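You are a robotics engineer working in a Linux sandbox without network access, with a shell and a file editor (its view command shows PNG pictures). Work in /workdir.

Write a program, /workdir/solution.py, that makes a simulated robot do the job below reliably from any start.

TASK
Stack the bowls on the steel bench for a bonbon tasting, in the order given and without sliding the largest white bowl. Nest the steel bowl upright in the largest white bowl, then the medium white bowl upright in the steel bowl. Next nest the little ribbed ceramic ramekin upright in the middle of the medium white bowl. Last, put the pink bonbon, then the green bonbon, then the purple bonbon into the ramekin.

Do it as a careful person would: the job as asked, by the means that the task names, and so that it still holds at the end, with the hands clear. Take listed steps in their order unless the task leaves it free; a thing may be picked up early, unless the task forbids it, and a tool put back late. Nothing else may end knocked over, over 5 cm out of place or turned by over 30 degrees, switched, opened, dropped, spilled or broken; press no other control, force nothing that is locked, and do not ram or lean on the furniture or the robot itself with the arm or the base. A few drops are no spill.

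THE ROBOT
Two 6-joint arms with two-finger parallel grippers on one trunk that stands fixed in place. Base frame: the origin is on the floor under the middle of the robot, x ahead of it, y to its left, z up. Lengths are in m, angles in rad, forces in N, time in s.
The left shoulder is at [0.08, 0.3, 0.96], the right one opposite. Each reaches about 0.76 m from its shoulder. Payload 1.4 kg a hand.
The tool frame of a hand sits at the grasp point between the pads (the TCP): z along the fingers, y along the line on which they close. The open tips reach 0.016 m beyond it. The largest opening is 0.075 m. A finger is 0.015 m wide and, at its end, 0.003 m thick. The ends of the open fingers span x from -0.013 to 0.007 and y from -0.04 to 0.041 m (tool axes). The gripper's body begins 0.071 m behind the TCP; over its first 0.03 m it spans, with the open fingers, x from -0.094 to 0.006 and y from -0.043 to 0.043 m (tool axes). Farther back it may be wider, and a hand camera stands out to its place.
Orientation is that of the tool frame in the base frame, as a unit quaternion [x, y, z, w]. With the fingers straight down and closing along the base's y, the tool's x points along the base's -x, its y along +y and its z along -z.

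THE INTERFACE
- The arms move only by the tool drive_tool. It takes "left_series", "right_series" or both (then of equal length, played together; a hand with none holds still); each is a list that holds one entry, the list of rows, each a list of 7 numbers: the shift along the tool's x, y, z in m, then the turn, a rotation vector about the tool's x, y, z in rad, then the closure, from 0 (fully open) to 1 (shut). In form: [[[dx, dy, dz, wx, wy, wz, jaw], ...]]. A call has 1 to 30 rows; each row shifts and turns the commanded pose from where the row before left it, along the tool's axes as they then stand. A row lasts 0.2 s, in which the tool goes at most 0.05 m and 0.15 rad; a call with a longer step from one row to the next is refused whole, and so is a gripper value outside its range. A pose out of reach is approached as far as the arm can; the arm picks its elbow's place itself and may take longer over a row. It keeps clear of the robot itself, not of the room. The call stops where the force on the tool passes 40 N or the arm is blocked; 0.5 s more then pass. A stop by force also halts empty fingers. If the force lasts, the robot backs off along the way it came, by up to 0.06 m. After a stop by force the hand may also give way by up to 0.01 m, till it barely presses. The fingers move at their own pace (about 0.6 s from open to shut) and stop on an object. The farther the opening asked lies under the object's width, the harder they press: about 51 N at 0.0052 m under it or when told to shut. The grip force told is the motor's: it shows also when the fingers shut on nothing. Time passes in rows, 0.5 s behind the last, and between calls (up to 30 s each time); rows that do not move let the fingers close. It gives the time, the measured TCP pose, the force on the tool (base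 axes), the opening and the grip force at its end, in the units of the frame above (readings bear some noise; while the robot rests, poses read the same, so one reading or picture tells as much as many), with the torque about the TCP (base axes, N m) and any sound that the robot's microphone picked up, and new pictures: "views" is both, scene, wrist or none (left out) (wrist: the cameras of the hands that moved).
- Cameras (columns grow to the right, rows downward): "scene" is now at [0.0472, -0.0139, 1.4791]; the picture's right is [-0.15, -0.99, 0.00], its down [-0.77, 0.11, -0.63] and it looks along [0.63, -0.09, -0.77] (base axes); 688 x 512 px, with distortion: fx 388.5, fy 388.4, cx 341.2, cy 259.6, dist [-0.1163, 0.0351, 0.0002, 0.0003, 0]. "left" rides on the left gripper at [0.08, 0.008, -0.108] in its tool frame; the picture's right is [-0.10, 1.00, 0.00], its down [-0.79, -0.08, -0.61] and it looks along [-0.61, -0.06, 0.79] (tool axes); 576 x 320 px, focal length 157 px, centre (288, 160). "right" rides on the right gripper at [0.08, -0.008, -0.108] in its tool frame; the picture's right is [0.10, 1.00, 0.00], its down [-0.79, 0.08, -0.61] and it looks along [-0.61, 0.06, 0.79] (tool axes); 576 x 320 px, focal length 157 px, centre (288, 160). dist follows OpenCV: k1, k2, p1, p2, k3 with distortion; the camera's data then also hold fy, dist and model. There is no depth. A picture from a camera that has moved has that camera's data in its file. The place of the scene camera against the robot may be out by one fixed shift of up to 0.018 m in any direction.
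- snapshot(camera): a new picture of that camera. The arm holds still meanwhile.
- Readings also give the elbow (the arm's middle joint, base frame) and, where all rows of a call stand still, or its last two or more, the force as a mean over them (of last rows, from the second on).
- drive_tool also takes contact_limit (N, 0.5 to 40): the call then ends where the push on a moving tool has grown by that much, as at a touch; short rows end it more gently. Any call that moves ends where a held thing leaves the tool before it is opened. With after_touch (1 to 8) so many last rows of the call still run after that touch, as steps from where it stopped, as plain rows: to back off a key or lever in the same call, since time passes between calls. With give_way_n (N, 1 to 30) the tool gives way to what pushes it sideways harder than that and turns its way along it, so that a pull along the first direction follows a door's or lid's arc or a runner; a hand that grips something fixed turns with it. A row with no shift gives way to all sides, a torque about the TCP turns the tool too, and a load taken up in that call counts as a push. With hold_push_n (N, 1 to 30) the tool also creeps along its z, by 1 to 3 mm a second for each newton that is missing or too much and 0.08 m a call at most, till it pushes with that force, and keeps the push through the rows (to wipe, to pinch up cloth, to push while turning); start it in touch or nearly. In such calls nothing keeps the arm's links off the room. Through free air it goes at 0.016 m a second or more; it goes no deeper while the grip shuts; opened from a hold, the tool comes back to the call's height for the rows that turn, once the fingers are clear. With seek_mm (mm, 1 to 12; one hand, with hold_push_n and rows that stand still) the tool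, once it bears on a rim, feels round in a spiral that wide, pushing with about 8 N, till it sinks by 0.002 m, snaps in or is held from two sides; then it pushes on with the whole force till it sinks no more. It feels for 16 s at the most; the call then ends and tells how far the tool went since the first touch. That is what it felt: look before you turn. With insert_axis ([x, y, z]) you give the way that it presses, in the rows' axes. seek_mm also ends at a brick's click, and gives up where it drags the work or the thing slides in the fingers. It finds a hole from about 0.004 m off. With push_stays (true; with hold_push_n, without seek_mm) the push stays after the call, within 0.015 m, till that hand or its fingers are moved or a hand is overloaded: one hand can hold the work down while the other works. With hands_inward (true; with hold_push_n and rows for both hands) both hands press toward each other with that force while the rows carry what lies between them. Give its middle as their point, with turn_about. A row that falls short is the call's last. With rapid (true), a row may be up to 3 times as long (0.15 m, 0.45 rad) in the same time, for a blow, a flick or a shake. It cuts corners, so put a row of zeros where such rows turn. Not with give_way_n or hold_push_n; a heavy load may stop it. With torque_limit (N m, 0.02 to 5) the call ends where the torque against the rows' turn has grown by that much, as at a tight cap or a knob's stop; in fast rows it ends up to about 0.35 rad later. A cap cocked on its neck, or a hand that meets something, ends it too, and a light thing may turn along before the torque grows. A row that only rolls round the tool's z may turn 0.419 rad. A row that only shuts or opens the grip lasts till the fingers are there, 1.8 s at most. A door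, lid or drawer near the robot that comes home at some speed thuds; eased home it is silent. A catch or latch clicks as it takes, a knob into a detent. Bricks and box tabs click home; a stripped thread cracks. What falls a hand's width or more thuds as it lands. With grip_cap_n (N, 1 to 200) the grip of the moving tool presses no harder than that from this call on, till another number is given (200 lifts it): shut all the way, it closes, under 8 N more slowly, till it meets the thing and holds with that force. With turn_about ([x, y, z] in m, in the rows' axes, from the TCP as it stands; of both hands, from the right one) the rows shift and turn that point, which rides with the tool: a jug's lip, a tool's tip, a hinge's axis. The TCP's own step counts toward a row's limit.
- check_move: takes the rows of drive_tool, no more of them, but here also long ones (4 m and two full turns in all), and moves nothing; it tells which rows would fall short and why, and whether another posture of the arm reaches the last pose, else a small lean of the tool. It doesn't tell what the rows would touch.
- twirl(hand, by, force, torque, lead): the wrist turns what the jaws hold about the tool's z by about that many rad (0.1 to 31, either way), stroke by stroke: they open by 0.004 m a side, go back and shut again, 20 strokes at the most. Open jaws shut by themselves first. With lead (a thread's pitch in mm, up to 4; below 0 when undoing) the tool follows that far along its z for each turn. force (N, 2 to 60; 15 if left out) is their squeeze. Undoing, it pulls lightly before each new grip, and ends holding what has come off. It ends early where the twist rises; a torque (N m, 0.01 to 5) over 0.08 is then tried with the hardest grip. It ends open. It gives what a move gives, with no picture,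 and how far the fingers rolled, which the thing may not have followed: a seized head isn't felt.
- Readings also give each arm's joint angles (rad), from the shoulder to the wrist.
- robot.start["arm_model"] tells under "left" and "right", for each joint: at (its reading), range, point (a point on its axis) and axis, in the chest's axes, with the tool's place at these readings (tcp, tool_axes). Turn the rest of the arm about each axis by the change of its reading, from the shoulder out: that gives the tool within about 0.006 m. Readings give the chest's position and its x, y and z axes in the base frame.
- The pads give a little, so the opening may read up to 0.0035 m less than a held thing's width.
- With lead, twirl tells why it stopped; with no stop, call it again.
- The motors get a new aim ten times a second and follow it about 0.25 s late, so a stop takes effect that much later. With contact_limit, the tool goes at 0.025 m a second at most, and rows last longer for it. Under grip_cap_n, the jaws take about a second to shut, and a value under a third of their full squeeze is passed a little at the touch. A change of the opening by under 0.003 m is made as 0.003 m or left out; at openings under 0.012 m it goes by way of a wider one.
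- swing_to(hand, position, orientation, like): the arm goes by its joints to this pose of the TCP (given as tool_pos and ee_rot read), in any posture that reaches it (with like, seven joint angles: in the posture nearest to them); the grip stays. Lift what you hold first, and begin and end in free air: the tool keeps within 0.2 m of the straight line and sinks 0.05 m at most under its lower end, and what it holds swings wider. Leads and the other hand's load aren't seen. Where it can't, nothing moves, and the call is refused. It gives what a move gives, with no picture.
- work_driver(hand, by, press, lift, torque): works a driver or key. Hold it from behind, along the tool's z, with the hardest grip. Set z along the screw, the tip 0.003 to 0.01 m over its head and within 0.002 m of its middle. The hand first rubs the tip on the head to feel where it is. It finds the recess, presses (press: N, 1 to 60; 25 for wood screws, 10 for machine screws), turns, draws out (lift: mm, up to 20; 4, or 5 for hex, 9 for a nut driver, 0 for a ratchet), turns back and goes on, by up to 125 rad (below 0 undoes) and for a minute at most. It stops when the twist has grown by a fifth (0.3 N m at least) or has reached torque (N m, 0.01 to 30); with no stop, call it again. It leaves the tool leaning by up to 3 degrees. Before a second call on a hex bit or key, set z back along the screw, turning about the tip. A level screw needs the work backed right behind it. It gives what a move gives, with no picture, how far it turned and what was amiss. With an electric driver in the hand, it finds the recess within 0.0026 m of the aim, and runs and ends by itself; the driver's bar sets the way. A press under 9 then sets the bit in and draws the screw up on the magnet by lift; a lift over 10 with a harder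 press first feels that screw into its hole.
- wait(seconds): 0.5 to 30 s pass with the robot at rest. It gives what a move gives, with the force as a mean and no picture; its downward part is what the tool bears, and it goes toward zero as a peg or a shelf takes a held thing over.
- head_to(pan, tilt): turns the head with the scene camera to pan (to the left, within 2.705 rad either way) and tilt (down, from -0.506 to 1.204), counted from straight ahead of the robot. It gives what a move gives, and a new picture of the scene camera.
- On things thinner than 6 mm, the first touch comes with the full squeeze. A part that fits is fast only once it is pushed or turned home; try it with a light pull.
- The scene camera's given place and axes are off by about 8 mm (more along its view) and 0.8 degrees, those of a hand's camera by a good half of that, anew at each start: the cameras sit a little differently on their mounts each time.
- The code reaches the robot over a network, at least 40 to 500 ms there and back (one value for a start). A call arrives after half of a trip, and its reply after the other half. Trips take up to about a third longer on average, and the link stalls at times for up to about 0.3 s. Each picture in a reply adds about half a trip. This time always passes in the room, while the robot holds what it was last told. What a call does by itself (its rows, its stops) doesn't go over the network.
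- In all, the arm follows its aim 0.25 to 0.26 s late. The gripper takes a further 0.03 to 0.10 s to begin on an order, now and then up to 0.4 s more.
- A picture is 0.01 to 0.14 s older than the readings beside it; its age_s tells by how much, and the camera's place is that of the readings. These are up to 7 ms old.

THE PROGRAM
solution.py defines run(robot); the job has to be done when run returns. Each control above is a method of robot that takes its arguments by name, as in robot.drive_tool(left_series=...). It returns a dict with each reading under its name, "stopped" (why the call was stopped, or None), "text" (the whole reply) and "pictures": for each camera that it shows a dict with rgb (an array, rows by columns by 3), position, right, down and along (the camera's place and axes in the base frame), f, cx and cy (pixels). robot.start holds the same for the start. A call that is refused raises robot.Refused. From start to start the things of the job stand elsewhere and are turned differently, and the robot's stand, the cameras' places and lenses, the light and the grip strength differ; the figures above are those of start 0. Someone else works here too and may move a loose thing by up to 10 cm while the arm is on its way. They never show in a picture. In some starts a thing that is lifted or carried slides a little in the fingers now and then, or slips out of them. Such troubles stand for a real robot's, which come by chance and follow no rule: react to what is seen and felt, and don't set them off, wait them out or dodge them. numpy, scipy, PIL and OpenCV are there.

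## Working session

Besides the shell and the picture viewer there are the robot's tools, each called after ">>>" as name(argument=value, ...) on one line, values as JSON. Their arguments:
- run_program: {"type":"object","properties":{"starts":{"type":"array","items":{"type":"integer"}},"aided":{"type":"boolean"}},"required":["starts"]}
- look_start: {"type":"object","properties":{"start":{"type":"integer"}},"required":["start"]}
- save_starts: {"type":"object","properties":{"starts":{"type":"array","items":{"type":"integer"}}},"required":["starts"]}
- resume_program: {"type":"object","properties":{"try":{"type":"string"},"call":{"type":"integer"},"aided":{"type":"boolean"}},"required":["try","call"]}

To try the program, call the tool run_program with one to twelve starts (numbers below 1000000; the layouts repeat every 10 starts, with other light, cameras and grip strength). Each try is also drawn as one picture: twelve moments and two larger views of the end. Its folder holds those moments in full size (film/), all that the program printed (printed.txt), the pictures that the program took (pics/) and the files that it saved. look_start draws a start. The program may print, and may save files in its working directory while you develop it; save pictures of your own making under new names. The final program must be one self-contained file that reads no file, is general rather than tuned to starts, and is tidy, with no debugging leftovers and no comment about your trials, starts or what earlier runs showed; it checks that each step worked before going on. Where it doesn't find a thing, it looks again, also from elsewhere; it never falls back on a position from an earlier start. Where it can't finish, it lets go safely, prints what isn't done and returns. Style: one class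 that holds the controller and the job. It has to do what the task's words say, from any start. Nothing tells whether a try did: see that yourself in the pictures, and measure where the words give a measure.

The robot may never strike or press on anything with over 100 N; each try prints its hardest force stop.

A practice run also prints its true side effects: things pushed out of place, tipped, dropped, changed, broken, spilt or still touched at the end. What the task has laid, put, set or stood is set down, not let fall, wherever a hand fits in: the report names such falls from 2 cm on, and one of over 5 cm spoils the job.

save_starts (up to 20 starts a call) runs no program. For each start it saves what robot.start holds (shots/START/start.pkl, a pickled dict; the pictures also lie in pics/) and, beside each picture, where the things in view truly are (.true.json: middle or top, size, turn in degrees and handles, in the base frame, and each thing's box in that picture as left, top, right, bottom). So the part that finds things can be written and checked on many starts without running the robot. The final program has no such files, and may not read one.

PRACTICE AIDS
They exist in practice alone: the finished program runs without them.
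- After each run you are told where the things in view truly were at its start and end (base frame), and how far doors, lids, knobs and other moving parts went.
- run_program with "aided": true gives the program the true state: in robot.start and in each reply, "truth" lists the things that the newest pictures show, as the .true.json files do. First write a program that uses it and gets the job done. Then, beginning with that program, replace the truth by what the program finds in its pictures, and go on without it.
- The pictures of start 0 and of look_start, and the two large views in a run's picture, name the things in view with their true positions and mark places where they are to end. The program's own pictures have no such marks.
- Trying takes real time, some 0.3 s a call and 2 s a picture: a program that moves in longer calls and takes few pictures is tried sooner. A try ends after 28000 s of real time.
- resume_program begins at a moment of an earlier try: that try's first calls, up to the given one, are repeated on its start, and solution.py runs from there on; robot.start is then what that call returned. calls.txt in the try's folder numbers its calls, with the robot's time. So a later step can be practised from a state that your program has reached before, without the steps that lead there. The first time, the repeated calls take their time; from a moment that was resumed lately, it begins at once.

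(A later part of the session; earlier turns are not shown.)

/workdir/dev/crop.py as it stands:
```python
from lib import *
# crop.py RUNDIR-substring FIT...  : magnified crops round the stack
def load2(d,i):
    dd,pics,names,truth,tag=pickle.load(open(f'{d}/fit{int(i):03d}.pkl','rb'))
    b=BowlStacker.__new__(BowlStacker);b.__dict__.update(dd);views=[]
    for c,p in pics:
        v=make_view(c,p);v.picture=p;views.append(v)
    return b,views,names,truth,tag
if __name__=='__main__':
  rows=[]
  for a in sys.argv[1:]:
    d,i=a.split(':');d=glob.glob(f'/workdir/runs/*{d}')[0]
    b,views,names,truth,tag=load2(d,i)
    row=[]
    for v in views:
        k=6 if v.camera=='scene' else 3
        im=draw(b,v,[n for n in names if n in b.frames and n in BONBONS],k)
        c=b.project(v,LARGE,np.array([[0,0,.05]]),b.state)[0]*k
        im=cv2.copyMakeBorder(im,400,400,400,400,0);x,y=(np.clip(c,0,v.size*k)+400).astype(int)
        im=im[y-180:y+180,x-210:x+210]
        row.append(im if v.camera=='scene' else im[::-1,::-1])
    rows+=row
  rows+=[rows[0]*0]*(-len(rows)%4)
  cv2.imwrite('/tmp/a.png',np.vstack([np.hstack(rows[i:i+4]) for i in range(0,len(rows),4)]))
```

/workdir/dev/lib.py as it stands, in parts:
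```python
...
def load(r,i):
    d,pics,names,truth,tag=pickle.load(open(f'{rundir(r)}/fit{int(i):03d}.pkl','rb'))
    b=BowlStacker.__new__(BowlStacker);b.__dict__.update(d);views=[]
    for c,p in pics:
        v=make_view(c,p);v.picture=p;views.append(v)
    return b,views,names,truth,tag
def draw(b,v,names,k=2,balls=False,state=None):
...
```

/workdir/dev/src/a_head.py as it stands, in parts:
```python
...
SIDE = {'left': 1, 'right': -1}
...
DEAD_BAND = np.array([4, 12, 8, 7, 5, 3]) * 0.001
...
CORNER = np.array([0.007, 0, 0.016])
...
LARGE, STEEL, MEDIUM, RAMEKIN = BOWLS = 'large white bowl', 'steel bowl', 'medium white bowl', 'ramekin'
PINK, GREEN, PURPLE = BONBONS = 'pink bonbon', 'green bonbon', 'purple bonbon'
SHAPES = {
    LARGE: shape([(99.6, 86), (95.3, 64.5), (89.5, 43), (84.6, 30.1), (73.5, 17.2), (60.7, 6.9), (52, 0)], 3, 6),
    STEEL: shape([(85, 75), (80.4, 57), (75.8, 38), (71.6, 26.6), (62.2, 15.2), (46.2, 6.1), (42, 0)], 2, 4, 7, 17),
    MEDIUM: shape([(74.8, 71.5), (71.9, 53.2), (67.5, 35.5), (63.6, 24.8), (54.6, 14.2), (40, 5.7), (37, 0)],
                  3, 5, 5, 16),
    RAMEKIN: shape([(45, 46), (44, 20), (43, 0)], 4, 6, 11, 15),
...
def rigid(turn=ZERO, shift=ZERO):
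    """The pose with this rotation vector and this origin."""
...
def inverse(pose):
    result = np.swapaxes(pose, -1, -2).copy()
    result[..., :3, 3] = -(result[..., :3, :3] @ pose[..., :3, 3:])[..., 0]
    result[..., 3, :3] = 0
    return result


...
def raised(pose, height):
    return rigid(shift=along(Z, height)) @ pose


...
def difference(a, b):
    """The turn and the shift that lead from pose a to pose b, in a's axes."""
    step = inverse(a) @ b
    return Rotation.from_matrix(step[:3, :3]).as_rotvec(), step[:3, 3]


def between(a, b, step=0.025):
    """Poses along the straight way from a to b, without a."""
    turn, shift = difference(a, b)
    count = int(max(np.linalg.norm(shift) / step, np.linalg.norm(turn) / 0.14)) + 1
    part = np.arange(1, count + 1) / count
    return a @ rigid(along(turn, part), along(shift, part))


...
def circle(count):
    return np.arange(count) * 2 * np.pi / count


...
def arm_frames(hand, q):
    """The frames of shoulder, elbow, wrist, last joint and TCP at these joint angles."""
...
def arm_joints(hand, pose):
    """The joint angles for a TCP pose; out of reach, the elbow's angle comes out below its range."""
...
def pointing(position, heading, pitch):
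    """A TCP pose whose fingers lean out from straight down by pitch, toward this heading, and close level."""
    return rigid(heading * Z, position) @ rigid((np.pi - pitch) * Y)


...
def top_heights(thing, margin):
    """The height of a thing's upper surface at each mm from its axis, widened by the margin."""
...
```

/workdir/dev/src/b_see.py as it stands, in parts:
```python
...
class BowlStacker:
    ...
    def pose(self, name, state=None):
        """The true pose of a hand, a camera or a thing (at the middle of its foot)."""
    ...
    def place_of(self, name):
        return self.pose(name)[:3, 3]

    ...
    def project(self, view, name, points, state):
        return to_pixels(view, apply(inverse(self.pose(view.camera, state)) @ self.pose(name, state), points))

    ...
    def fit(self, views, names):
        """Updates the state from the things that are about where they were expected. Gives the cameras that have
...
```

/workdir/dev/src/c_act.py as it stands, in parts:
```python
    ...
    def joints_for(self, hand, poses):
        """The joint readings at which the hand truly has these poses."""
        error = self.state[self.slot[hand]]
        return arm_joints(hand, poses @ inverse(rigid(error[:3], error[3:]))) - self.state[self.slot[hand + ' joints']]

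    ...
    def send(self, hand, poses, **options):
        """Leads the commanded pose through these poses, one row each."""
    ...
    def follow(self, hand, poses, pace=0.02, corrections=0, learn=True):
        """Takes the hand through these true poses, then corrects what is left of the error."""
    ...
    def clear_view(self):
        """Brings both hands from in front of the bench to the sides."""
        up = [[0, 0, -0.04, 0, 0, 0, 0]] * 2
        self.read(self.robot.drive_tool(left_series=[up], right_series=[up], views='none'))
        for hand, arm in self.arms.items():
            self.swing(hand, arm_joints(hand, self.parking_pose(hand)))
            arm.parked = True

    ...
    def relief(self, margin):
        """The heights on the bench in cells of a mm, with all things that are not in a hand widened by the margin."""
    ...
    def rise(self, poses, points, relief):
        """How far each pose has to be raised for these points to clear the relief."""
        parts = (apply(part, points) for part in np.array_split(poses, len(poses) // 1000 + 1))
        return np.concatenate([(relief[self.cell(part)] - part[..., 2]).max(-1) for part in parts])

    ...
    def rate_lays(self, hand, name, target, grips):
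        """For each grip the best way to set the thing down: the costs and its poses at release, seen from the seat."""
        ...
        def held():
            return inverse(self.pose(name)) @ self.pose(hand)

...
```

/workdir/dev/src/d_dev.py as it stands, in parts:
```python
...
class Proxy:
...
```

```bash
cd /workdir/dev; cat > crop2.py <<'E'
from crop import *
# crop2.py RUN:FIT... crops round the tagged thing, with the fingers' model
rows=[]
for a in sys.argv[1:]:
    d,i=a.split(':');d=glob.glob(f'/workdir/runs/*{d}')[0]
    b,views,names,truth,tag=load2(d,i)
    for v in views:
        k=7 if v.camera=='scene' else 4
        im=draw(b,v,[n for n in names if n in b.frames and (n in BONBONS or n==tag)]+[h for h in SIDE if v.camera.startswith(h)],k)
        c=b.project(v,tag,np.array([[0,0,SHAPES[tag].height]]),b.state)[0]*k
        im=cv2.copyMakeBorder(im,400,400,400,400,0);x,y=(np.clip(c,0,v.size*k)+400).astype(int)
        im=im[y-180:y+180,x-210:x+210]
        im=(255*(im/255)**.7).astype(np.uint8)
        rows.append(im if v.camera=='scene' else im[::-1,::-1])
rows+=[rows[0]*0]*(-len(rows)%4)
cv2.imwrite('/tmp/a.png',np.vstack([np.hstack(rows[i:i+4]) for i in range(0,len(rows),4)]))
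E
python crop2.py 007_start0:81 007_start0:87 007_start0:88 007_start0:90 007_start3:45 007_start3:46
```

```text
(no output)
```

View /tmp/a.png

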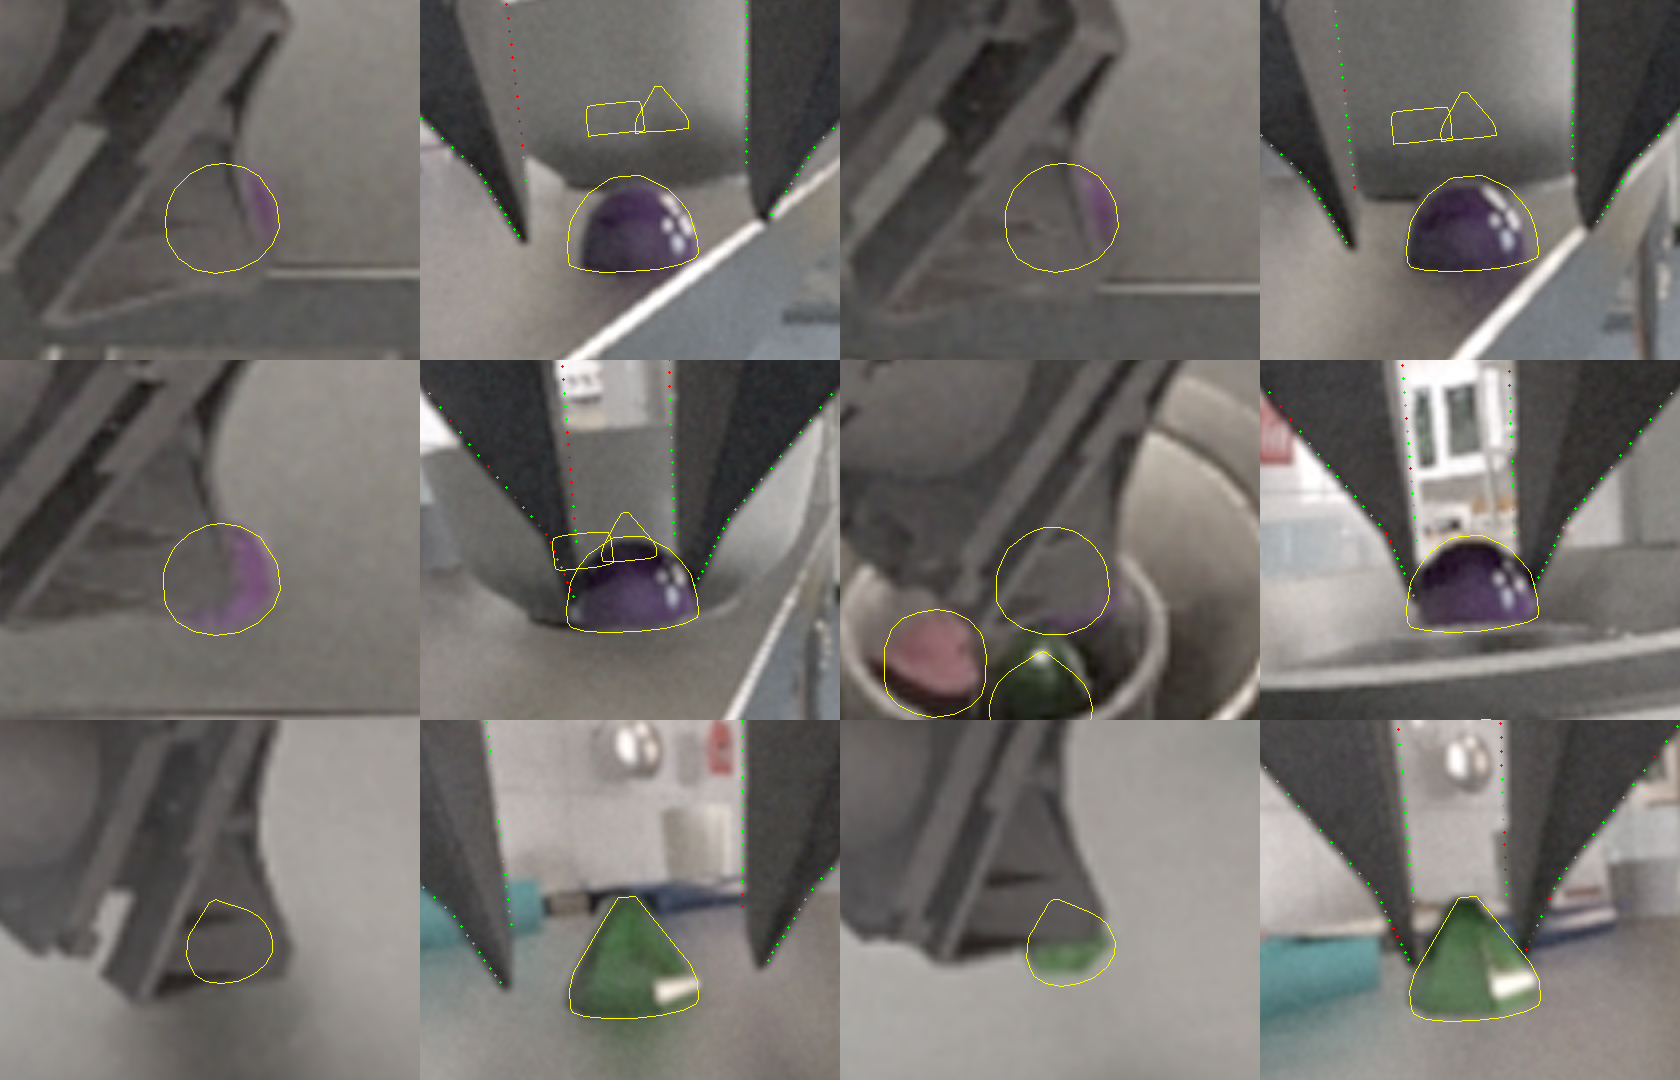

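```bash
cd /workdir/dev; python - <<'E'
from crop import *
for s in (0,3,7,15):
    t=json.load(open(glob.glob(f'/workdir/shots/{s}/**/*scene*.true.json',recursive=True)[0]))
    t=t if isinstance(t,list) else t.get('things',t)
    for o in t:
        if 'bonbon' in o['name'] and o['centre'][0]<.78: print(s,{k:v for k,v in o.items() if k not in('box',)})
rows=[]
for a in ['007_start0:81','007_start0:87','007_start3:45','007_start3:35','007_start0:80','007_start3:43']:
    d,i=a.split(':');d=glob.glob(f'/workdir/runs/*{d}')[0]
    b,views,names,truth,tag=load2(d,i);b.fit(views,names)
    v=views[1];k=7;h=v.camera.split()[0]
    im=draw(b,v,[tag,h],k)
    for p in [CORNER,[-.008,0,.016],[.007,0,.01],[0,0,.016]]:
        for s in (1,-1):
            c=b.project(v,h,np.array([p+s*Y*b.arms[h].opening/2]),b.state)[0];cv2.circle(im,tuple(((c+.5)*k-.5).astype(int).tolist()),3,(255,0,255) if p is CORNER else (255,255,0),-1)
    c=b.project(v,h,np.array([[0.01,0,0.012]]),b.state)[0]*k
    x,y=c.astype(int);im=im[y-220:y+180,x-290:x+290]
    rows.append((255*(im/255)**.7).astype(np.uint8)[::-1,::-1])
cv2.imwrite('/tmp/a.png',np.vstack([np.hstack(rows[i:i+3]) for i in range(0,len(rows),3)]))
E
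```

```text
0 {'name': 'heart bonbon', 'centre': [0.544, -0.197, 0.907], 'size': [0.032, 0.029, 0.015], 'yaw': -180.0, 'tilt': 0, 'foot_top_z': [0.9, 0.915]}
0 {'name': 'pointed bonbon', 'centre': [0.531, 0.236, 0.912], 'size': [0.031, 0.031, 0.024], 'yaw': -146.0, 'tilt': 0, 'foot_top_z': [0.9, 0.924]}
0 {'name': 'domed bonbon', 'centre': [0.517, 0.135, 0.909], 'size': [0.031, 0.031, 0.019], 'yaw': -129.0, 'tilt': 0, 'foot_top_z': [0.9, 0.919]}
0 {'name': 'round bonbon', 'centre': [0.6, 0.48, 0.91], 'size': [0.027, 0.027, 0.02], 'yaw': 0.0, 'tilt': 0, 'foot_top_z': [0.9, 0.92]}
3 {'name': 'heart bonbon', 'centre': [0.601, -0.262, 0.907], 'size': [0.032, 0.029, 0.015], 'yaw': 163.0, 'tilt': 0, 'foot_top_z': [0.9, 0.915]}
3 {'name': 'pointed bonbon', 'centre': [0.599, 0.286, 0.912], 'size': [0.031, 0.031, 0.024], 'yaw': 10.0, 'tilt': 0, 'foot_top_z': [0.9, 0.924]}
3 {'name': 'domed bonbon', 'centre': [0.518, 0.139, 0.909], 'size': [0.031, 0.031, 0.019], 'yaw': 81.0, 'tilt': 0, 'foot_top_z': [0.9, 0.919]}
3 {'name': 'round bonbon', 'centre': [0.6, 0.48, 0.91], 'size': [0.027, 0.027, 0.02], 'yaw': 0.0, 'tilt': 0, 'foot_top_z': [0.9, 0.92]}
7 {'name': 'heart bonbon', 'centre': [0.575, -0.195, 0.907], 'size': [0.032, 0.029, 0.015], 'yaw': 100.0, 'tilt': 0, 'foot_top_z': [0.9, 0.915]}
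7 {'name': 'domed bonbon', 'centre': [0.565, 0.123, 0.909], 'size': [0.031, 0.031, 0.019], 'yaw': -16.0, 'tilt': 0, 'foot_top_z': [0.9, 0.919]}
7 {'name': 'round bonbon', 'centre': [0.65, 0.53, 0.91], 'size': [0.027, 0.027, 0.02], 'yaw': 0.0, 'tilt': 0, 'foot_top_z': [0.9, 0.92]}
15 {'name': 'heart bonbon', 'centre': [0.531, -0.272, 0.907], 'size': [0.032, 0.029, 0.015], 'yaw': 165.0, 'tilt': 0, 'foot_top_z': [0.9, 0.915]}
15 {'name': 'pointed bonbon', 'centre': [0.545, 0.321, 0.912], 'size': [0.031, 0.031, 0.024], 'yaw': 10.0, 'tilt': 0, 'foot_top_z': [0.9, 0.924]}
15 {'name': 'domed bonbon', 'centre': [0.533, 0.119, 0.909], 'size': [0.031, 0.031, 0.019], 'yaw': -101.0, 'tilt': 0, 'foot_top_z': [0.9, 0.919]}
15 {'name': 'round bonbon', 'centre': [0.6, 0.43, 0.91], 'size': [0.027, 0.027, 0.02], 'yaw': 0.0, 'tilt': 0, 'foot_top_z': [0.9, 0.92]}
```

View /tmp/a.png

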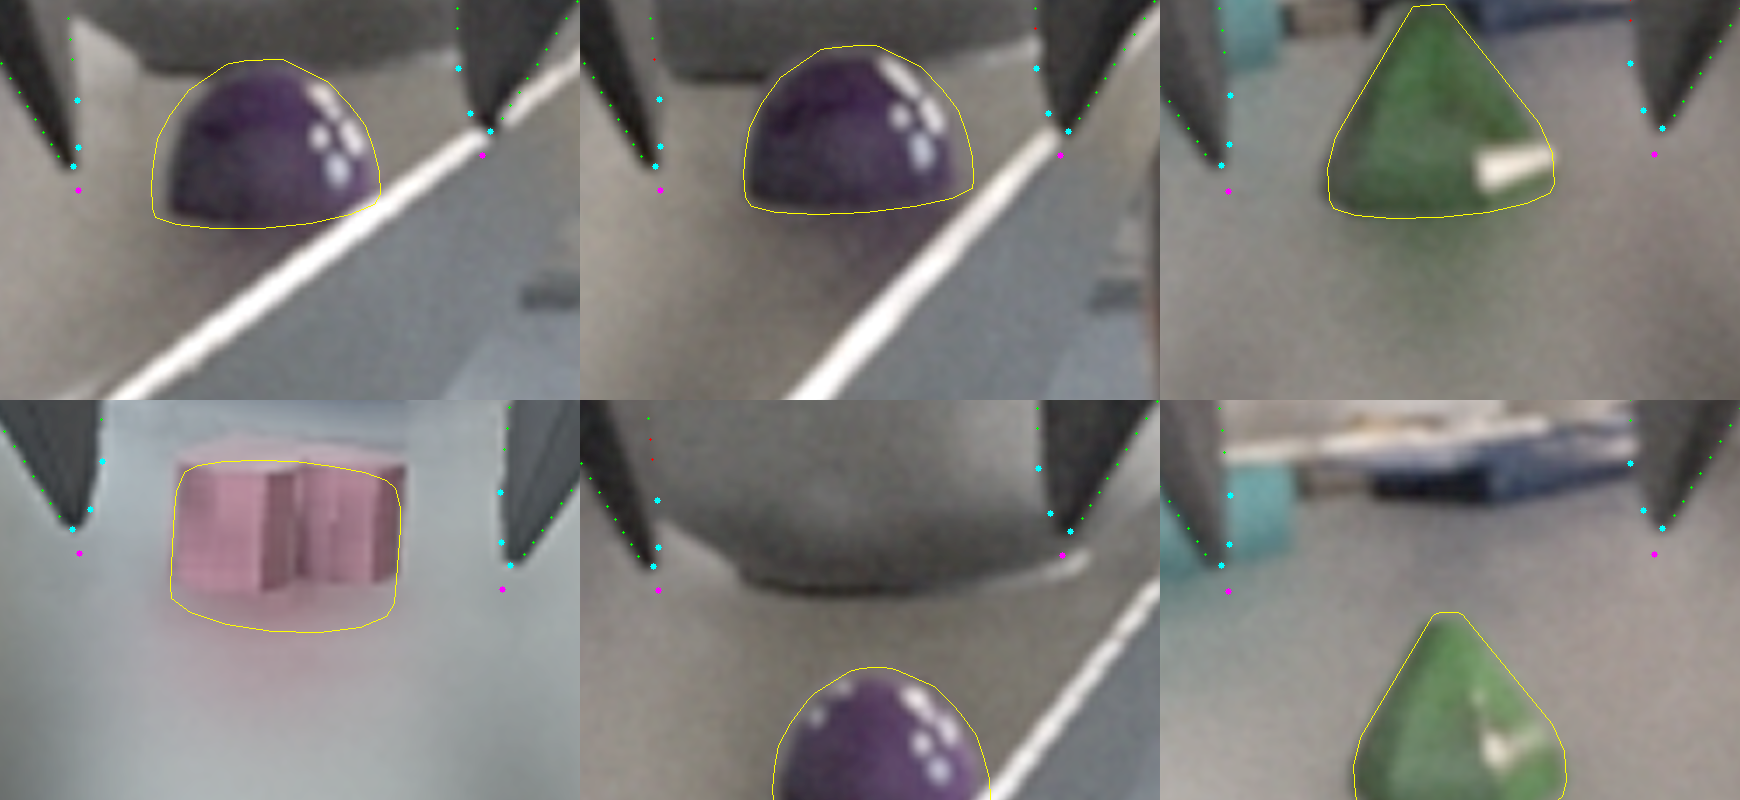

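```bash
cd /workdir/dev; python - <<'E'
from crop import *
rows=[]
for a in ['007_start3:1','007_start3:14','007_start0:1','007_start0:13']:
    d,i=a.split(':');d=glob.glob(f'/workdir/runs/*{d}')[0]
    b,views,names,truth,tag=load2(d,i);b.fit(views,names)
    print(a,b.place_of(RAMEKIN) if RAMEKIN in b.frames else None,truth.get(RAMEKIN,{}).get('centre'))
    rows.append(draw(b,views[0],[n for n in names if n in b.frames],2,True)[380:800,:1000])
cv2.imwrite('/tmp/a.png',np.vstack([np.hstack(rows[i:i+2]) for i in range(0,len(rows),2)]))
np.set_printoptions(precision=0,linewidth=250)
for a,n in [('007_start3:55',GREEN),('007_start0:96',PURPLE)]:
    d,i=a.split(':');d=glob.glob(f'/workdir/runs/*{d}')[0]
    b,views,names,truth,tag=load2(d,i);v=views[0]
    c=b.project(v,RAMEKIN,np.array([[0,-.018,.025]]),b.state)[0].astype(int)
    w=v.hsv[c[1]-6:c[1]+10:2,c[0]-12:c[0]+14:2]
    for r in w: print(' '.join(f'{h:3.0f}/{s*100:2.0f}/{x*100:2.0f}' for h,s,x in r))
    print()
E
```

```text
007_start3:1 [0.57 0.39 0.9 ] [0.587, 0.397, 0.923]
007_start3:14 [0.58 0.4  0.9 ] [0.587, 0.397, 0.923]
007_start0:1 [0.57 0.35 0.9 ] [0.61, 0.351, 0.923]
007_start0:13 [0.59 0.36 0.9 ] [0.61, 0.351, 0.923]
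  5/23/24  26/19/17  37/17/17  47/16/17  80/18/19  86/17/23  62/13/21  36/12/21  36/13/21  50/11/23  41/ 7/26  35/ 8/36  36/ 9/43
  2/24/22  23/17/16  52/15/17  81/24/15  95/34/17  98/30/19  82/22/15  44/16/15  40/11/19  45/10/21  42/ 7/25  36/ 7/39  39/ 8/39
  1/25/23  26/17/17  68/21/13  87/38/10 103/30/17 102/25/20  88/29/12  62/14/13  42/13/13  39/10/18  42/ 8/25  42/ 5/42  40/11/28
358/22/25  30/15/15  71/27/ 9  86/41/ 8 100/27/14  99/26/16  90/36/ 9  81/15/11  51/12/10  33/12/16  39/ 7/30  48/ 7/32  43/16/18
  1/16/17  42/11/13  68/18/ 9  85/32/ 7  91/35/ 8  96/32/ 9  92/32/ 7  80/25/ 8  41/12/13  36/ 8/22  37/ 8/26  37/12/19  42/18/14
 20/10/15  44/12/13  55/19/ 9  76/27/ 7  84/31/ 7  70/25/ 8  66/11/15  53/10/21  40/ 9/26  38/ 9/23  40/12/17  41/12/16  38/19/12
 29/ 5/27  47/ 5/25  42/10/21  44/ 9/20  56/ 6/25  38/ 6/29  37/ 6/34  38/10/26  33/13/18  35/15/14  33/12/16  37/12/16  40/18/13
 34/14/14  35/15/16  35/14/19  34/12/19  32/14/18  30/14/17  31/15/16  34/16/15  36/15/14  29/17/15  27/15/18  39/ 8/27  36/ 8/34

 24/13/19  33/13/19  43/16/17  44/13/15  32/ 8/16 287/13/24 294/18/24 298/15/30 302/13/25 313/ 8/26 354/ 5/24  23/ 6/25  38/ 7/37
 37/14/18  54/13/18  79/24/17 101/24/22  88/16/16 293/24/20 292/34/22 289/30/25 296/32/20 290/21/24 307/13/21   5/ 6/21  30/ 8/34
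 26/15/19  76/19/17  95/34/19 108/29/30 106/27/20 289/19/19 288/39/23 290/40/22 293/39/20 288/33/17 292/20/16 348/ 8/20  25/ 5/38
 18/26/19  71/39/10  94/37/18 104/28/29 106/38/19 286/ 5/13 287/35/21 288/37/22 290/31/21 293/26/18 312/25/13 348/ 7/25  41/ 4/39
 12/39/11  68/38/ 8 100/36/14 103/36/18 105/43/14  76/13/ 8 277/15/31 274/16/32 293/23/17 294/17/17 327/12/17   2/ 2/38  32/ 6/32
 28/31/ 8  85/28/ 9  98/43/10 101/42/11 105/58/ 7  94/27/ 5 265/11/20 274/16/20 305/25/11 319/14/16   4/ 3/31  24/ 6/31  23/ 9/25
 47/26/ 7  85/32/ 8  96/34/ 9  97/48/ 8  94/74/ 5  91/38/ 5   7/11/ 6 325/18/12 326/ 4/22   2/ 4/31  26/ 8/27  28/12/20  17/ 7/21
 37/28/ 9  66/24/10  74/30/ 8  72/26/10  66/15/16  42/ 8/22  30/ 4/34 347/ 3/42  38/ 5/33  36/12/21  34/12/17  47/12/17  37/10/19
```

View /tmp/a.png

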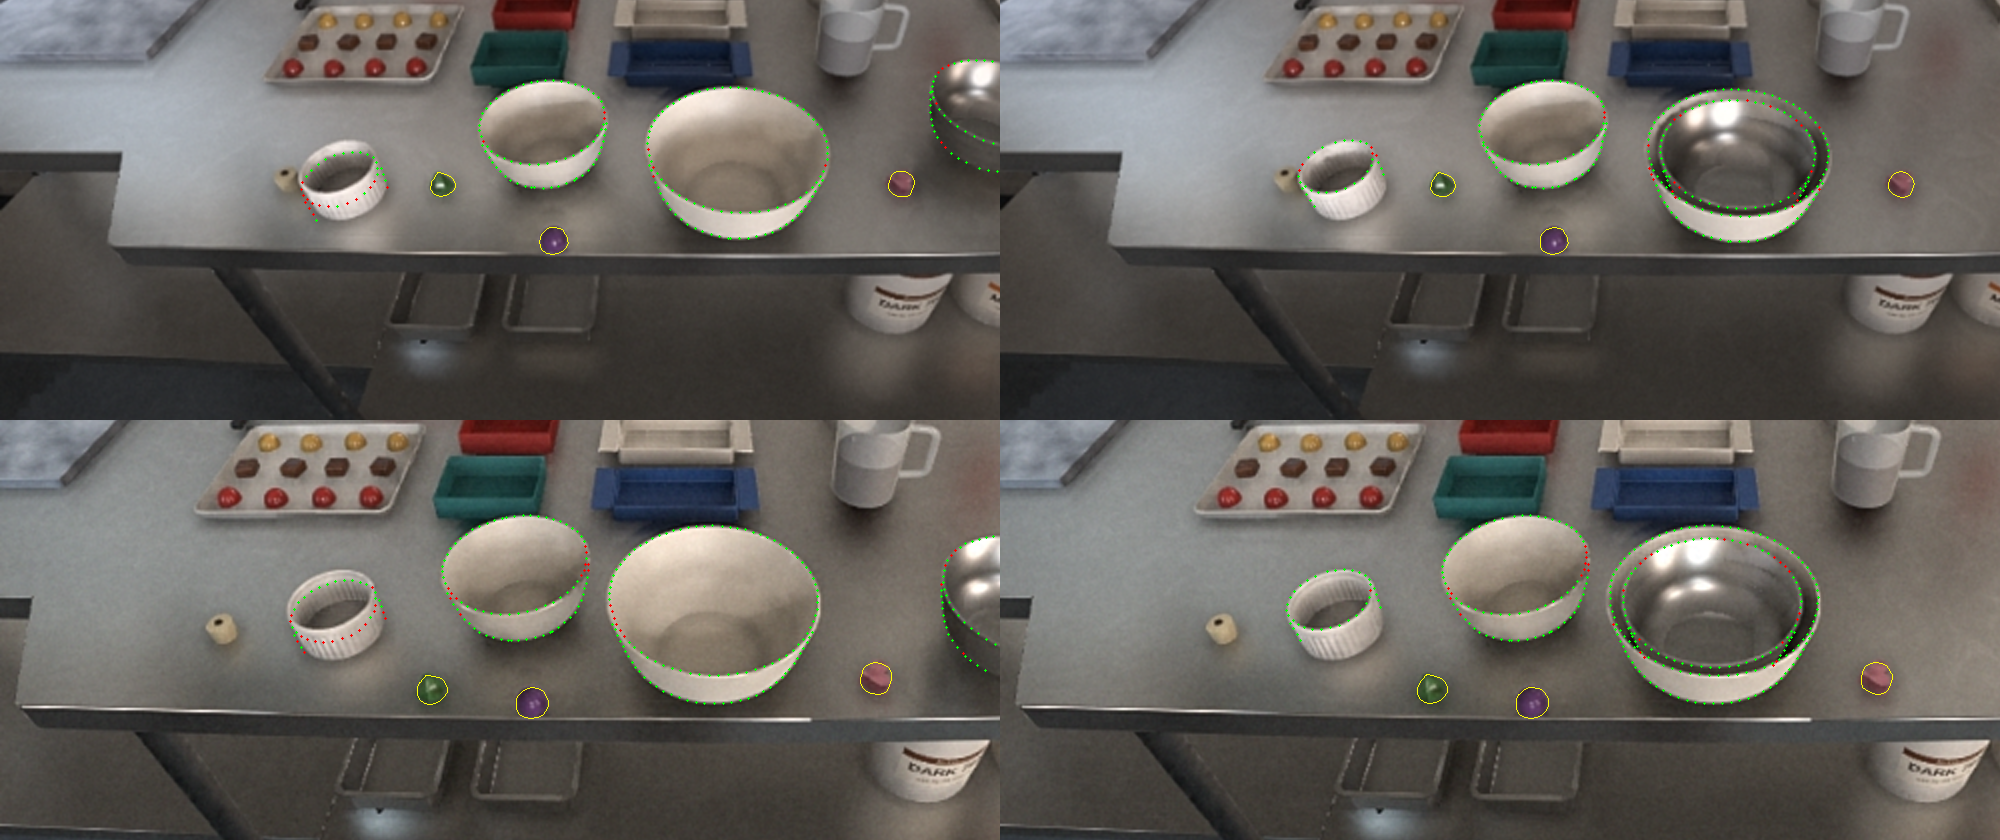

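```bash
cd /workdir/dev; python - <<'E'
from crop import *
d=glob.glob('/workdir/runs/007_start3')[0]
b,views,names,truth,tag=load2(d,11);b.fit(views,names)
hand='right';held=inverse(b.pose(STEEL))@b.pose(hand)
print(held)
seat=b.seat(STEEL,LARGE)
for off in (0,.0025,.005):
  P=rigid(shift=seat+[off,0,0])@rigid(Rotation.from_matrix(b.pose(STEEL)[:3,:3]).as_rotvec()*Z)@held
  body=b.body(hand,.008)
  print(off,[(m,round(b.rise(P[None],body,b.relief(m))[0]*1e3,1)) for m in (0,.001,.0015,.003,.005)])
print(b.rate_lays(hand,STEEL,LARGE,held[None]))
print(top_heights(SHAPES[LARGE],.005)[80:108]*1e3)
E
cat t_plan.py t_survey.py
```

```text
[[-0.28 -0.74  0.61 -0.07]
 [-0.62  0.63  0.47  0.05]
 [-0.73 -0.25 -0.64  0.08]
 [ 0.    0.    0.    1.  ]]
0 [(0, np.float64(0.4)), (0.001, np.float64(0.4)), (0.0015, np.float64(2.8)), (0.003, np.float64(2.8)), (0.005, np.float64(5.2))]
0.0025 [(0, np.float64(-2.2)), (0.001, np.float64(-2.2)), (0.0015, np.float64(-2.2)), (0.003, np.float64(0.4)), (0.005, np.float64(2.8))]
0.005 [(0, np.float64(-4.8)), (0.001, np.float64(-2.2)), (0.0015, np.float64(-2.2)), (0.003, np.float64(-2.2)), (0.005, np.float64(0.4))]
(array([0.74]), array([[[ 0.81, -0.59,  0.  ,  0.  ],
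        [ 0.59,  0.81,  0.  ,  0.  ],
        [ 0.  ,  0.  ,  1.  ,  0.  ],
        [ 0.  ,  0.  ,  0.  ,  1.  ]]]))
[   39.05    41.68    44.85    48.56    52.27    55.97    59.68    63.39    68.      73.      78.      83.      86.      86.      86.      86.      86.      86.      86.      86.      86.      86.
    86.      86.      86.   -1000.   -1000.  ]
import os;os.environ['OMP_NUM_THREADS']='1';os.environ['OPENBLAS_NUM_THREADS']='1'
import pickle,json,glob,time,sys
exec(open('src/a_head.py').read()+open('src/b_see.py').read()+open('src/c_act.py').read())
np.set_printoptions(precision=3,suppress=True,linewidth=200)
def tname(o):
    n=o['name']
    if n=='mixing bowl': return LARGE if o['size'][0]>.19 else STEEL
    if o['centre'][0]>.77 and 'bonbon' in n: return None
    return {'weighing bowl':MEDIUM,'ramekin':RAMEKIN,'heart bonbon':PINK,'pointed bonbon':GREEN,'domed bonbon':PURPLE}.get(n)
def layout(i):
    T={}
    for j in range(i%10,40,10):
        for f in glob.glob(f'../shots/{j}/pics/*.true.json'):
            for o in json.load(open(f))['things']:
                if tname(o): T.setdefault(tname(o),o['centre'])
    return T
if __name__=='__main__':
  for i in map(int,sys.argv[1:]):
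    s=pickle.load(open(f'../shots/{i}/start.pkl','rb'));T=layout(i)
    b=BowlStacker(SimpleNamespace(start=s));print('LAYOUT',i,{k[:3]:tuple(v[:2]) for k,v in T.items()})
    for n in T: b.stand(n,*T[n][:2])
    feet = [b.place_of(name) + ring(SHAPES[name].foot, 0, circle(12)) for name in b.known()]
    b.known_bench = cv2.convexHull(np.vstack(feet)[:, :2].astype(np.float32))
    for n,tg in STEPS:
        if n not in T: b.attach(n,tg,rigid(shift=SHAPES[n].seat*Z));continue
        while b.frames[n].parent!=tg:
            t=time.time()
            try: h,g,goal=b.plan(n,tg)
            except Setback as e: print(e);b.attach(n,tg,rigid(shift=SHAPES[n].seat*Z));break
            P=b.pose(n)@g;ct=b.rate_takes(h,n,g[None])[0][0];b.attach(n,h,np.eye(4));c,r=b.rate_lays(h,n,goal,g[None]);r=r[0];Q=rigid(shift=b.seat(n,goal))@r@g
            pit=lambda P:np.degrees(np.arccos(-P[2,2]))
            print(f' {n[:6]:6} {h:5} {goal if not isinstance(goal,str) else ""} take c{ct:.1f} pitch {pit(P):.0f} q{b.joints_for(h,P)[[2,4,5]].round(2)} | lay c{c[0]:.1f} pitch {pit(Q):.0f} tilt {np.degrees(np.arccos(min(r[2,2],1))):.0f} off {(r[:3,3]*1e3).round(0)} q{b.joints_for(h,Q)[[2,4,5]].round(2)} {time.time()-t:.1f}s')
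            if isinstance(goal,str): b.attach(n,tg,rigid(shift=r[:3,3]*[1,1,0]+SHAPES[n].seat*Z))
            else: b.stand(n,*goal[:2]);b.passed.add(n)
import os;os.environ['OMP_NUM_THREADS']='1';os.environ['OPENBLAS_NUM_THREADS']='1'
import pickle,json,glob,time,sys
exec(open('src/a_head.py').read()+open('src/b_see.py').read())
np.set_printoptions(precision=3,suppress=True,linewidth=200)
def tname(o):
    n=o['name']
    if n=='mixing bowl': return LARGE if o['size'][0]>.19 else STEEL
    if o['centre'][0]>.77 and 'bonbon' in n: return None
    return {'weighing bowl':MEDIUM,'ramekin':RAMEKIN,'heart bonbon':PINK,'pointed bonbon':GREEN,'domed bonbon':PURPLE}.get(n)
if __name__=='__main__':
  for i in range(int(sys.argv[1]),int(sys.argv[2])):
    s=pickle.load(open(f'../shots/{i}/start.pkl','rb'));T={tname(o):o for o in json.load(open(glob.glob(f'../shots/{i}/pics/*scene*.true.json')[0]))['things']}
    b=BowlStacker(SimpleNamespace(start=s));t=time.time();v=make_view('scene',s['pictures']['scene'])
    for n in BOWLS: b.find_bowl(v,n)
    for n in BONBONS: b.find_bonbon(v,n)
    st,cv,sup=b.refine([v],b.known(),b.search([v],b.known()));b.state=st
    out=f'{i:2d} {time.time()-t:.1f}s g{v.grain:.2f}'
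    for n in SHAPES:
        out+=f' | {n[:3]} '+(('%4.0f %4.0f'%tuple((b.place_of(n)[:2]-T[n]['centre'][:2])*1e3) if n in T else '   ?    ?')+' %.2f'%sup.get(n,-1) if n in b.frames else '   --- missing')
    print(out)
```

```bash
cd /workdir/dev; cat > fric.py <<'E'
from lib import *
np.set_printoptions(precision=1,floatmode='fixed')
def series(d):
    log=pickle.load(open(d+'/log.pkl','rb'));cmd={};last={};out=[]
    for i,(name,kw,r) in enumerate(log,1):
        hs=[]
        if name=='swing_to': cmd[kw['hand']]=rigid(Rotation.from_quat(kw['orientation']).as_rotvec(),kw['position']);hs=[kw['hand']]
        if name=='drive_tool':
            for h in SIDE:
                if h+'_series' in kw and h in cmd:
                    hs.append(h)
                    for row in kw[h+'_series'][0]: cmd[h]=cmd[h]@rigid(row[3:6],row[:3])
        for h in hs:
            T=rigid(Rotation.from_quat(r[h+'_ee_rot']).as_rotvec(),r[h+'_tool_pos']);q=arm_joints(h,T);qc=arm_joints(h,cmd[h])
            if h in last: out.append(dict(i=i,h=h,q=q,lead=(qc-q)*1e3,dq=(q-last[h][0])*1e3,dc=(qc-last[h][1])*1e3,open=r[h+'_opening'],jaw='grip_cap_n' in kw,n=len(kw.get(h+'_series',[[]])[0])))
            last[h]=q,qc
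    return out
if __name__=='__main__':
  for d in sys.argv[1:]:
    S=series(glob.glob(f'/workdir/runs/*{d}')[0])
    for h in SIDE:
        s=[x for x in S if x['h']==h]
        for loaded in (0,1):
          o=''
          for j in range(6):
            D=[];same=[]
            for a,b in zip(s,s[1:]):
                if a['jaw'] or b['jaw'] or np.abs(b['dq']).max()>60 or (b['open']<.008)!=loaded: continue
                if abs(a['dq'][j])>1.5 and abs(b['dq'][j])>1.5:
                    (D if a['dq'][j]*b['dq'][j]<0 else same).append((b['lead'][j]-a['lead'][j])*np.sign(b['dq'][j]))
            o+=f' | {np.median(D)/2:4.1f}±{np.std(D)/2:3.1f}({len(D):2d}) s{np.mean(same):4.1f}±{np.std(same):3.1f}' if D and same else ' | -'
          print(d[-6:],h[0],loaded,o)
E
python fric.py 007_start0 007_start3 2>/dev/null; python - <<'E'
import sys;sys.path.insert(0,'/workdir/dev')
from fric import *
for x in series('/workdir/runs/007_start3'):
    if 12<x['i']<45 or 255<x['i']<280: print(x['i'],x['n'],'lead',x['lead'].round().astype(int),'dc',x['dc'].round().astype(int),'dq',x['dq'].round().astype(int))
E
```

```text
start0 l 0  |  2.8±1.1(20) s-1.8±1.9 | 10.6±4.3(16) s 4.1±12.0 |  3.8±7.8(29) s-3.1±12.4 |  2.1±4.2(27) s-5.3±10.3 |  3.2±1.9(25) s-2.7±4.4 |  1.6±1.5( 8) s-1.8±3.3
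start0 l 1  |  2.2±1.6( 9) s-0.6±1.0 | 12.9±2.3( 8) s 0.5±7.8 |  7.1±6.5(12) s-4.5±12.9 |  4.4±3.4(11) s-1.6±12.2 |  3.8±1.0( 9) s-2.1±3.6 |  1.7±1.6( 4) s-1.8±3.6
start0 r 0  |  3.0±0.5( 8) s-2.6±1.7 | 10.4±7.6(10) s-2.9±16.1 |  5.3±5.5( 9) s-4.3±17.7 |  2.0±3.3(10) s-5.5±9.8 |  4.1±1.5(13) s 1.1±4.2 |  1.3±1.4(11) s-0.7±1.6
start0 r 1  | - | 15.2±2.1( 2) s-4.3±0.4 |  9.8±6.4( 2) s-2.9±1.8 | 11.7±8.6( 3) s-7.3±2.3 | - | -1.4±4.2( 3) s-8.7±1.7
start3 l 0  |  2.9±1.1( 9) s-1.5±1.6 | 11.3±7.1(11) s-7.2±10.1 |  5.5±7.5(14) s-9.3±13.6 |  3.3±4.5(14) s-4.0±11.1 |  3.8±2.1(17) s-2.2±1.9 |  1.5±1.6(10) s-2.2±2.1
start3 l 1  |  2.7±0.5( 9) s-1.0±1.2 | 11.2±4.5( 8) s-10.5±11.1 |  3.3±6.1( 9) s-5.4±14.4 |  3.3±6.5(10) s-5.4±10.2 |  3.9±1.3(11) s-2.2±2.0 |  2.5±0.4( 6) s-1.9±0.9
start3 r 0  |  2.9±1.1( 8) s-0.7±1.4 | 10.8±5.5( 7) s-9.0±16.9 |  5.3±8.2(15) s-4.8±9.1 |  2.9±3.3(14) s 2.2±15.8 |  2.8±1.9( 8) s-4.9±5.7 |  2.4±1.6( 7) s-2.7±3.7
start3 r 1  |  3.3±0.5( 5) s-0.9±0.0 | 13.4±9.4( 3) s-4.1±0.9 |  7.3±2.9( 8) s-5.2±2.8 |  6.0±6.9( 8) s-4.5±4.1 |  4.8±0.7( 4) s-2.4±3.3 |  3.2±1.5( 4) s-0.6±1.7
13 15 lead [ -3 -19   9 -14  -6   1] dc [-650  429 -300 -264 -655 -934] dq [-646  438 -304 -255 -652 -940]
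14 2 lead [  4 -16   2  -7  -4   7] dc [12 -8  2 -8  1 11] dq [  5 -11   9 -15  -1   5]
18 5 lead [  3  14   2  -3   6 -10] dc [   4   35  113 -121   27  -18] dq [   5    5  113 -125   16   -2]
19 2 lead [ 4 18 -8 11  7 -8] dc [ -1   6   0  18   0 -10] dq [ -2   2  10   4  -1 -12]
23 5 lead [ 5  9  3 -5  7  3] dc [   5   40   50 -111    5   12] dq [  4  49  38 -95   6   1]
24 2 lead [  5 -23  18 -11   7   7] dc [  1 -33  11  -2   0   4] dq [ 0 -1 -3  4  0  0]
25 2 lead [  6 -18  18 -18   7  11] dc [ 1 -8 15 -6  0  4] dq [  1 -13  15   1   0   0]
26 2 lead [ 5 10  0  2  3  4] dc [ 0 29  0 -7  0  4] dq [  1   1  18 -27   4  12]
30 2 lead [  5  12 -18  10  -3  -5] dc [  0   1 -30  33 -15 -14] dq [  0  -2 -12  26  -9  -5]
31 2 lead [  2  14 -11  -1   0  -4] dc [  0   3  -2 -20  14  -3] dq [  4   1 -10 -10  11  -4]
32 2 lead [-4 14  8  0 -5  5] dc [-12   2  24  17 -17   8] dq [ -6   3   5  17 -11  -1]
33 2 lead [ 2 14 -1 -3  8  5] dc [ 11  -1   3 -27  15   2] dq [  5  -1  12 -24   2   2]
37 2 lead [ -4  11 -19  13   6  -4] dc [-11  -1 -22  23   3   0] dq [-5  1 -5  7  5  9]
38 2 lead [ -1 -13  -7   3   3  -7] dc [ 10 -27  -1   2  -1 -15] dq [  6  -2 -14  11   1 -12]
39 2 lead [ -7 -11  -1   1  -8   1] dc [-13  -1  28 -23 -13   9] dq [ -6  -3  22 -21  -1   2]
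40 2 lead [ -1  13 -14  12  -6   0] dc [ 10  26 -26  26  -1   1] dq [  4   2 -12  15  -3   2]
44 1 lead [ -1  12 -11  12  -4  -5] dc [0 0 0 0 0 0] dq [-1  0 -3  0 -2  5]
256 29 lead [ -1  -9 -13  14  -2  -5] dc [ 838  608 -234 -528 -490 -484] dq [ 833  624 -224 -537 -489 -485]
260 5 lead [ 4 14 -1  1  7 -2] dc [  26   49  111 -136   12   10] dq [  21   26   99 -123    4    7]
261 2 lead [ 3  9  3 -5  5 -1] dc [  5  -1  12 -13   8  -9] dq [ 6  4  7 -7 10 -9]
265 5 lead [-1 10  9 -9 -3  3] dc [  10   41   55 -103    2   22] dq [ 14  39  49 -99  10  18]
266 2 lead [ -8   9   2   3 -15  -4] dc [-12   2   6  -3 -18  -8] dq [ -5   3  13 -15  -6  -1]
267 2 lead [ -6  10 -16  10 -12  -2] dc [  1  -1 -23  26  -2  -1] dq [ 0 -2 -5 19 -5 -4]
268 2 lead [-4  9 -9  3  1  0] dc [  1   1  -2 -21  13   8] dq [ -1   2 -10 -15   1   6]
272 2 lead [-4  9 -5  6  3 -7] dc [ 0  6 -2 23  1 -9] dq [ 0  5 -6 20 -1 -2]
273 2 lead [ -3   5  18 -20   2  -2] dc [  0   0  20 -25   2  -1] dq [ 0  4 -2  0  3 -6]
274 2 lead [ -6 -18   7  -2   0   0] dc [  1 -28   6 -12  -1  11] dq [  4  -4  17 -30   2   9]
275 2 lead [ -5 -18  -4   0  -9  -4] dc [ -3   0 -26  32 -13 -10] dq [ -4   0 -15  30  -4  -6]
279 1 lead [ -5 -12  -6  10  -9  -3] dc [0 0 0 0 0 0] dq [ 0 -6  1 -9  0 -1]
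```

```bash
cd /workdir/dev; cat > src/x_exp.py <<'E'

class Exp(Dev):
    mode = 0
    def drive(self, hand, goals, pace, learn=True):
        arm = self.arms[hand]
        band = DEAD_BAND if self.mode == 0 else np.array([3, 11, 5, 3, 3.5, 2]) * 0.001
        start, commands = arm.q, []
        for goal in goals:
            turn, shift = difference(arm_frames(hand, start)[-1], arm_frames(hand, goal)[-1])
            count = int(max(np.linalg.norm(shift), np.linalg.norm(turn) / 4, np.abs(goal - start).max() / 6) / pace) + 1
            arm.sense = np.where(np.abs(goal - start) > 0.0015, np.sign(goal - start), arm.sense)
            commands += list(np.linspace(start, goal, count + 1)[1:] + arm.bias + band * arm.sense)
            start = goal
        last = commands[-1]; back = band * arm.sense * np.eye(6)[1]
        tail = {0: [0], 1: [0], 2: [1.5, 0, 1.5, 0], 3: [1.5, 0, 1.5, 0, 1.5, 0, 1.5, 0], 4: [0, 0, 0, 0]}[self.mode]
        self.send(hand, arm_frames(hand, np.array(commands + [last - k * back for k in tail]))[-1])
        if learn: arm.bias = last - arm.q - band * arm.sense
def run(robot):
    p = Proxy(robot); b = Exp(p); b.clear_view(); hand = 'right'; rng = np.random.default_rng(1)
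    P0 = pointing([0.6, -0.1, 1.06], 0.4, 0.85)
    b.follow(hand, between(b.pose(hand), raised(P0, 0.05)), 0.03)
    for mode in range(5):
        b.mode = mode; out = []; t0 = time.time()
        b.drive(hand, [b.joints_for(hand, P0)], 0.01)
        for i in range(12):
            P = rigid(shift=rng.uniform(-1, 1, 3) * (0.003 if i % 2 else 0.012)) @ (P if i % 2 else P0)
            b.drive(hand, [b.joints_for(hand, P)], 0.01)
            out.append(np.r_[(b.pose(hand)[:3, 3] - P[:3, 3]), b.arms[hand].q - b.joints_for(hand, P)] * 1e3)
        out = np.array(out); print('mode', mode, 'rms', np.sqrt((out ** 2).mean(0)), 'max', np.linalg.norm(out[:, :3], axis=1).max().round(1), 'real', round(time.time() - t0))
    pickle.dump(p.log, open('log.pkl', 'wb'))
E
cat src/a_head.py src/b_see.py src/c_act.py src/d_dev.py src/x_exp.py > ../solution.py
```

```text
(no output)
```

>>> run_program(starts=[3], aided=true)

```text
start 3: the program crashed; ended at 94 s after 55 calls; force stops 1, the hardest at 40 N; side effects: none; picture: runs/008_start3/film.png
truly, at the start (base frame, m): mixing bowl middle [0.675, -0.392, 0.938], turned 83.0 degrees; mixing bowl middle [0.584, -0.062, 0.943], turned 102.0 degrees; weighing bowl middle [0.64, 0.16, 0.935], turned 0.0 degrees; ramekin middle [0.587, 0.397, 0.923], turned -20.0 degrees; heart bonbon middle [0.601, -0.262, 0.907], turned 163.0 degrees; pointed bonbon middle [0.599, 0.286, 0.912], turned 10.0 degrees; domed bonbon middle [0.518, 0.139, 0.909], turned 81.0 degrees; round bonbon middle [0.6, 0.48, 0.91], turned 0.0 degrees; domed bonbon middle [0.829, 0.385, 0.913], turned -100.0 degrees
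truly, at the end (base frame, m): mixing bowl middle [0.675, -0.392, 0.938], turned 83.0 degrees; mixing bowl middle [0.584, -0.062, 0.943], turned 102.0 degrees; weighing bowl middle [0.64, 0.16, 0.935], turned 0.0 degrees; ramekin middle [0.587, 0.397, 0.923], turned -20.0 degrees; heart bonbon middle [0.601, -0.262, 0.907], turned 163.0 degrees; pointed bonbon middle [0.599, 0.286, 0.912], turned 10.0 degrees; domed bonbon middle [0.518, 0.139, 0.909], turned 81.0 degrees; bar mould middle [0.83, 0.0, 0.912], turned -90.0 degrees; chocolate jug middle [0.857, -0.259, 0.955], turned 81.0 degrees; bar mould middle [0.95, 0.0, 0.912], turned -90.0 degrees; round bonbon middle [0.6, 0.48, 0.91], turned 0.0 degrees; open gift box middle [0.84, 0.23, 0.916], turned -90.0 degrees
[  4     9s]     move r to [ 600.0 -100.0 1110.0] miss [5.6 1.8 3.9] 1.4deg lean 5 calls 1 bias [  0 -15  27  13  -1  -3]
mode 0 rms [ 1.3  1.5  4.5  2.4  6.6 11.4 10.1  4.7  3.5] max 9.0 real 40
mode 1 rms [ 0.6  1.2  3.3  2.8  8.2 15.6 10.2  5.5  4.8] max 7.1 real 34
mode 2 rms [ 0.8  0.7  4.9  2.3  5.7 12.8  9.2  5.2  2.5] max 10.9 real 50
   !! 54 drive_tool stopped in row 4 (right hand): the force on the tool passed its limit at 40 N (the readings are from after the stop); the commanded pose is now the measured one {}
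Traceback (most recent call last):
  File "solution.py", line 1249, in run
    b.drive(hand, [b.joints_for(hand, P)], 0.01)
    ~~~~~~~^^^^^^^^^^^^^^^^^^^^^^^^^^^^^^^^^^^^^
  File "solution.py", line 1238, in drive
    self.send(hand, arm_frames(hand, np.array(commands + [last - k * back for k in tail]))[-1])
    ~~~~~~~~~^^^^^^^^^^^^^^^^^^^^^^^^^^^^^^^^^^^^^^^^^^^^^^^^^^^^^^^^^^^^^^^^^^^^^^^^^^^^^^^^^^
  File "solution.py", line 801, in send
    raise Setback(f'The {hand} arm stopped: {trouble}')
<run_path>.Setback: The right arm stopped: stopped in row 4 (right hand): the force on the tool passed its limit at 40 N (the readings are from after the stop); the commanded pose is now the measured one
```

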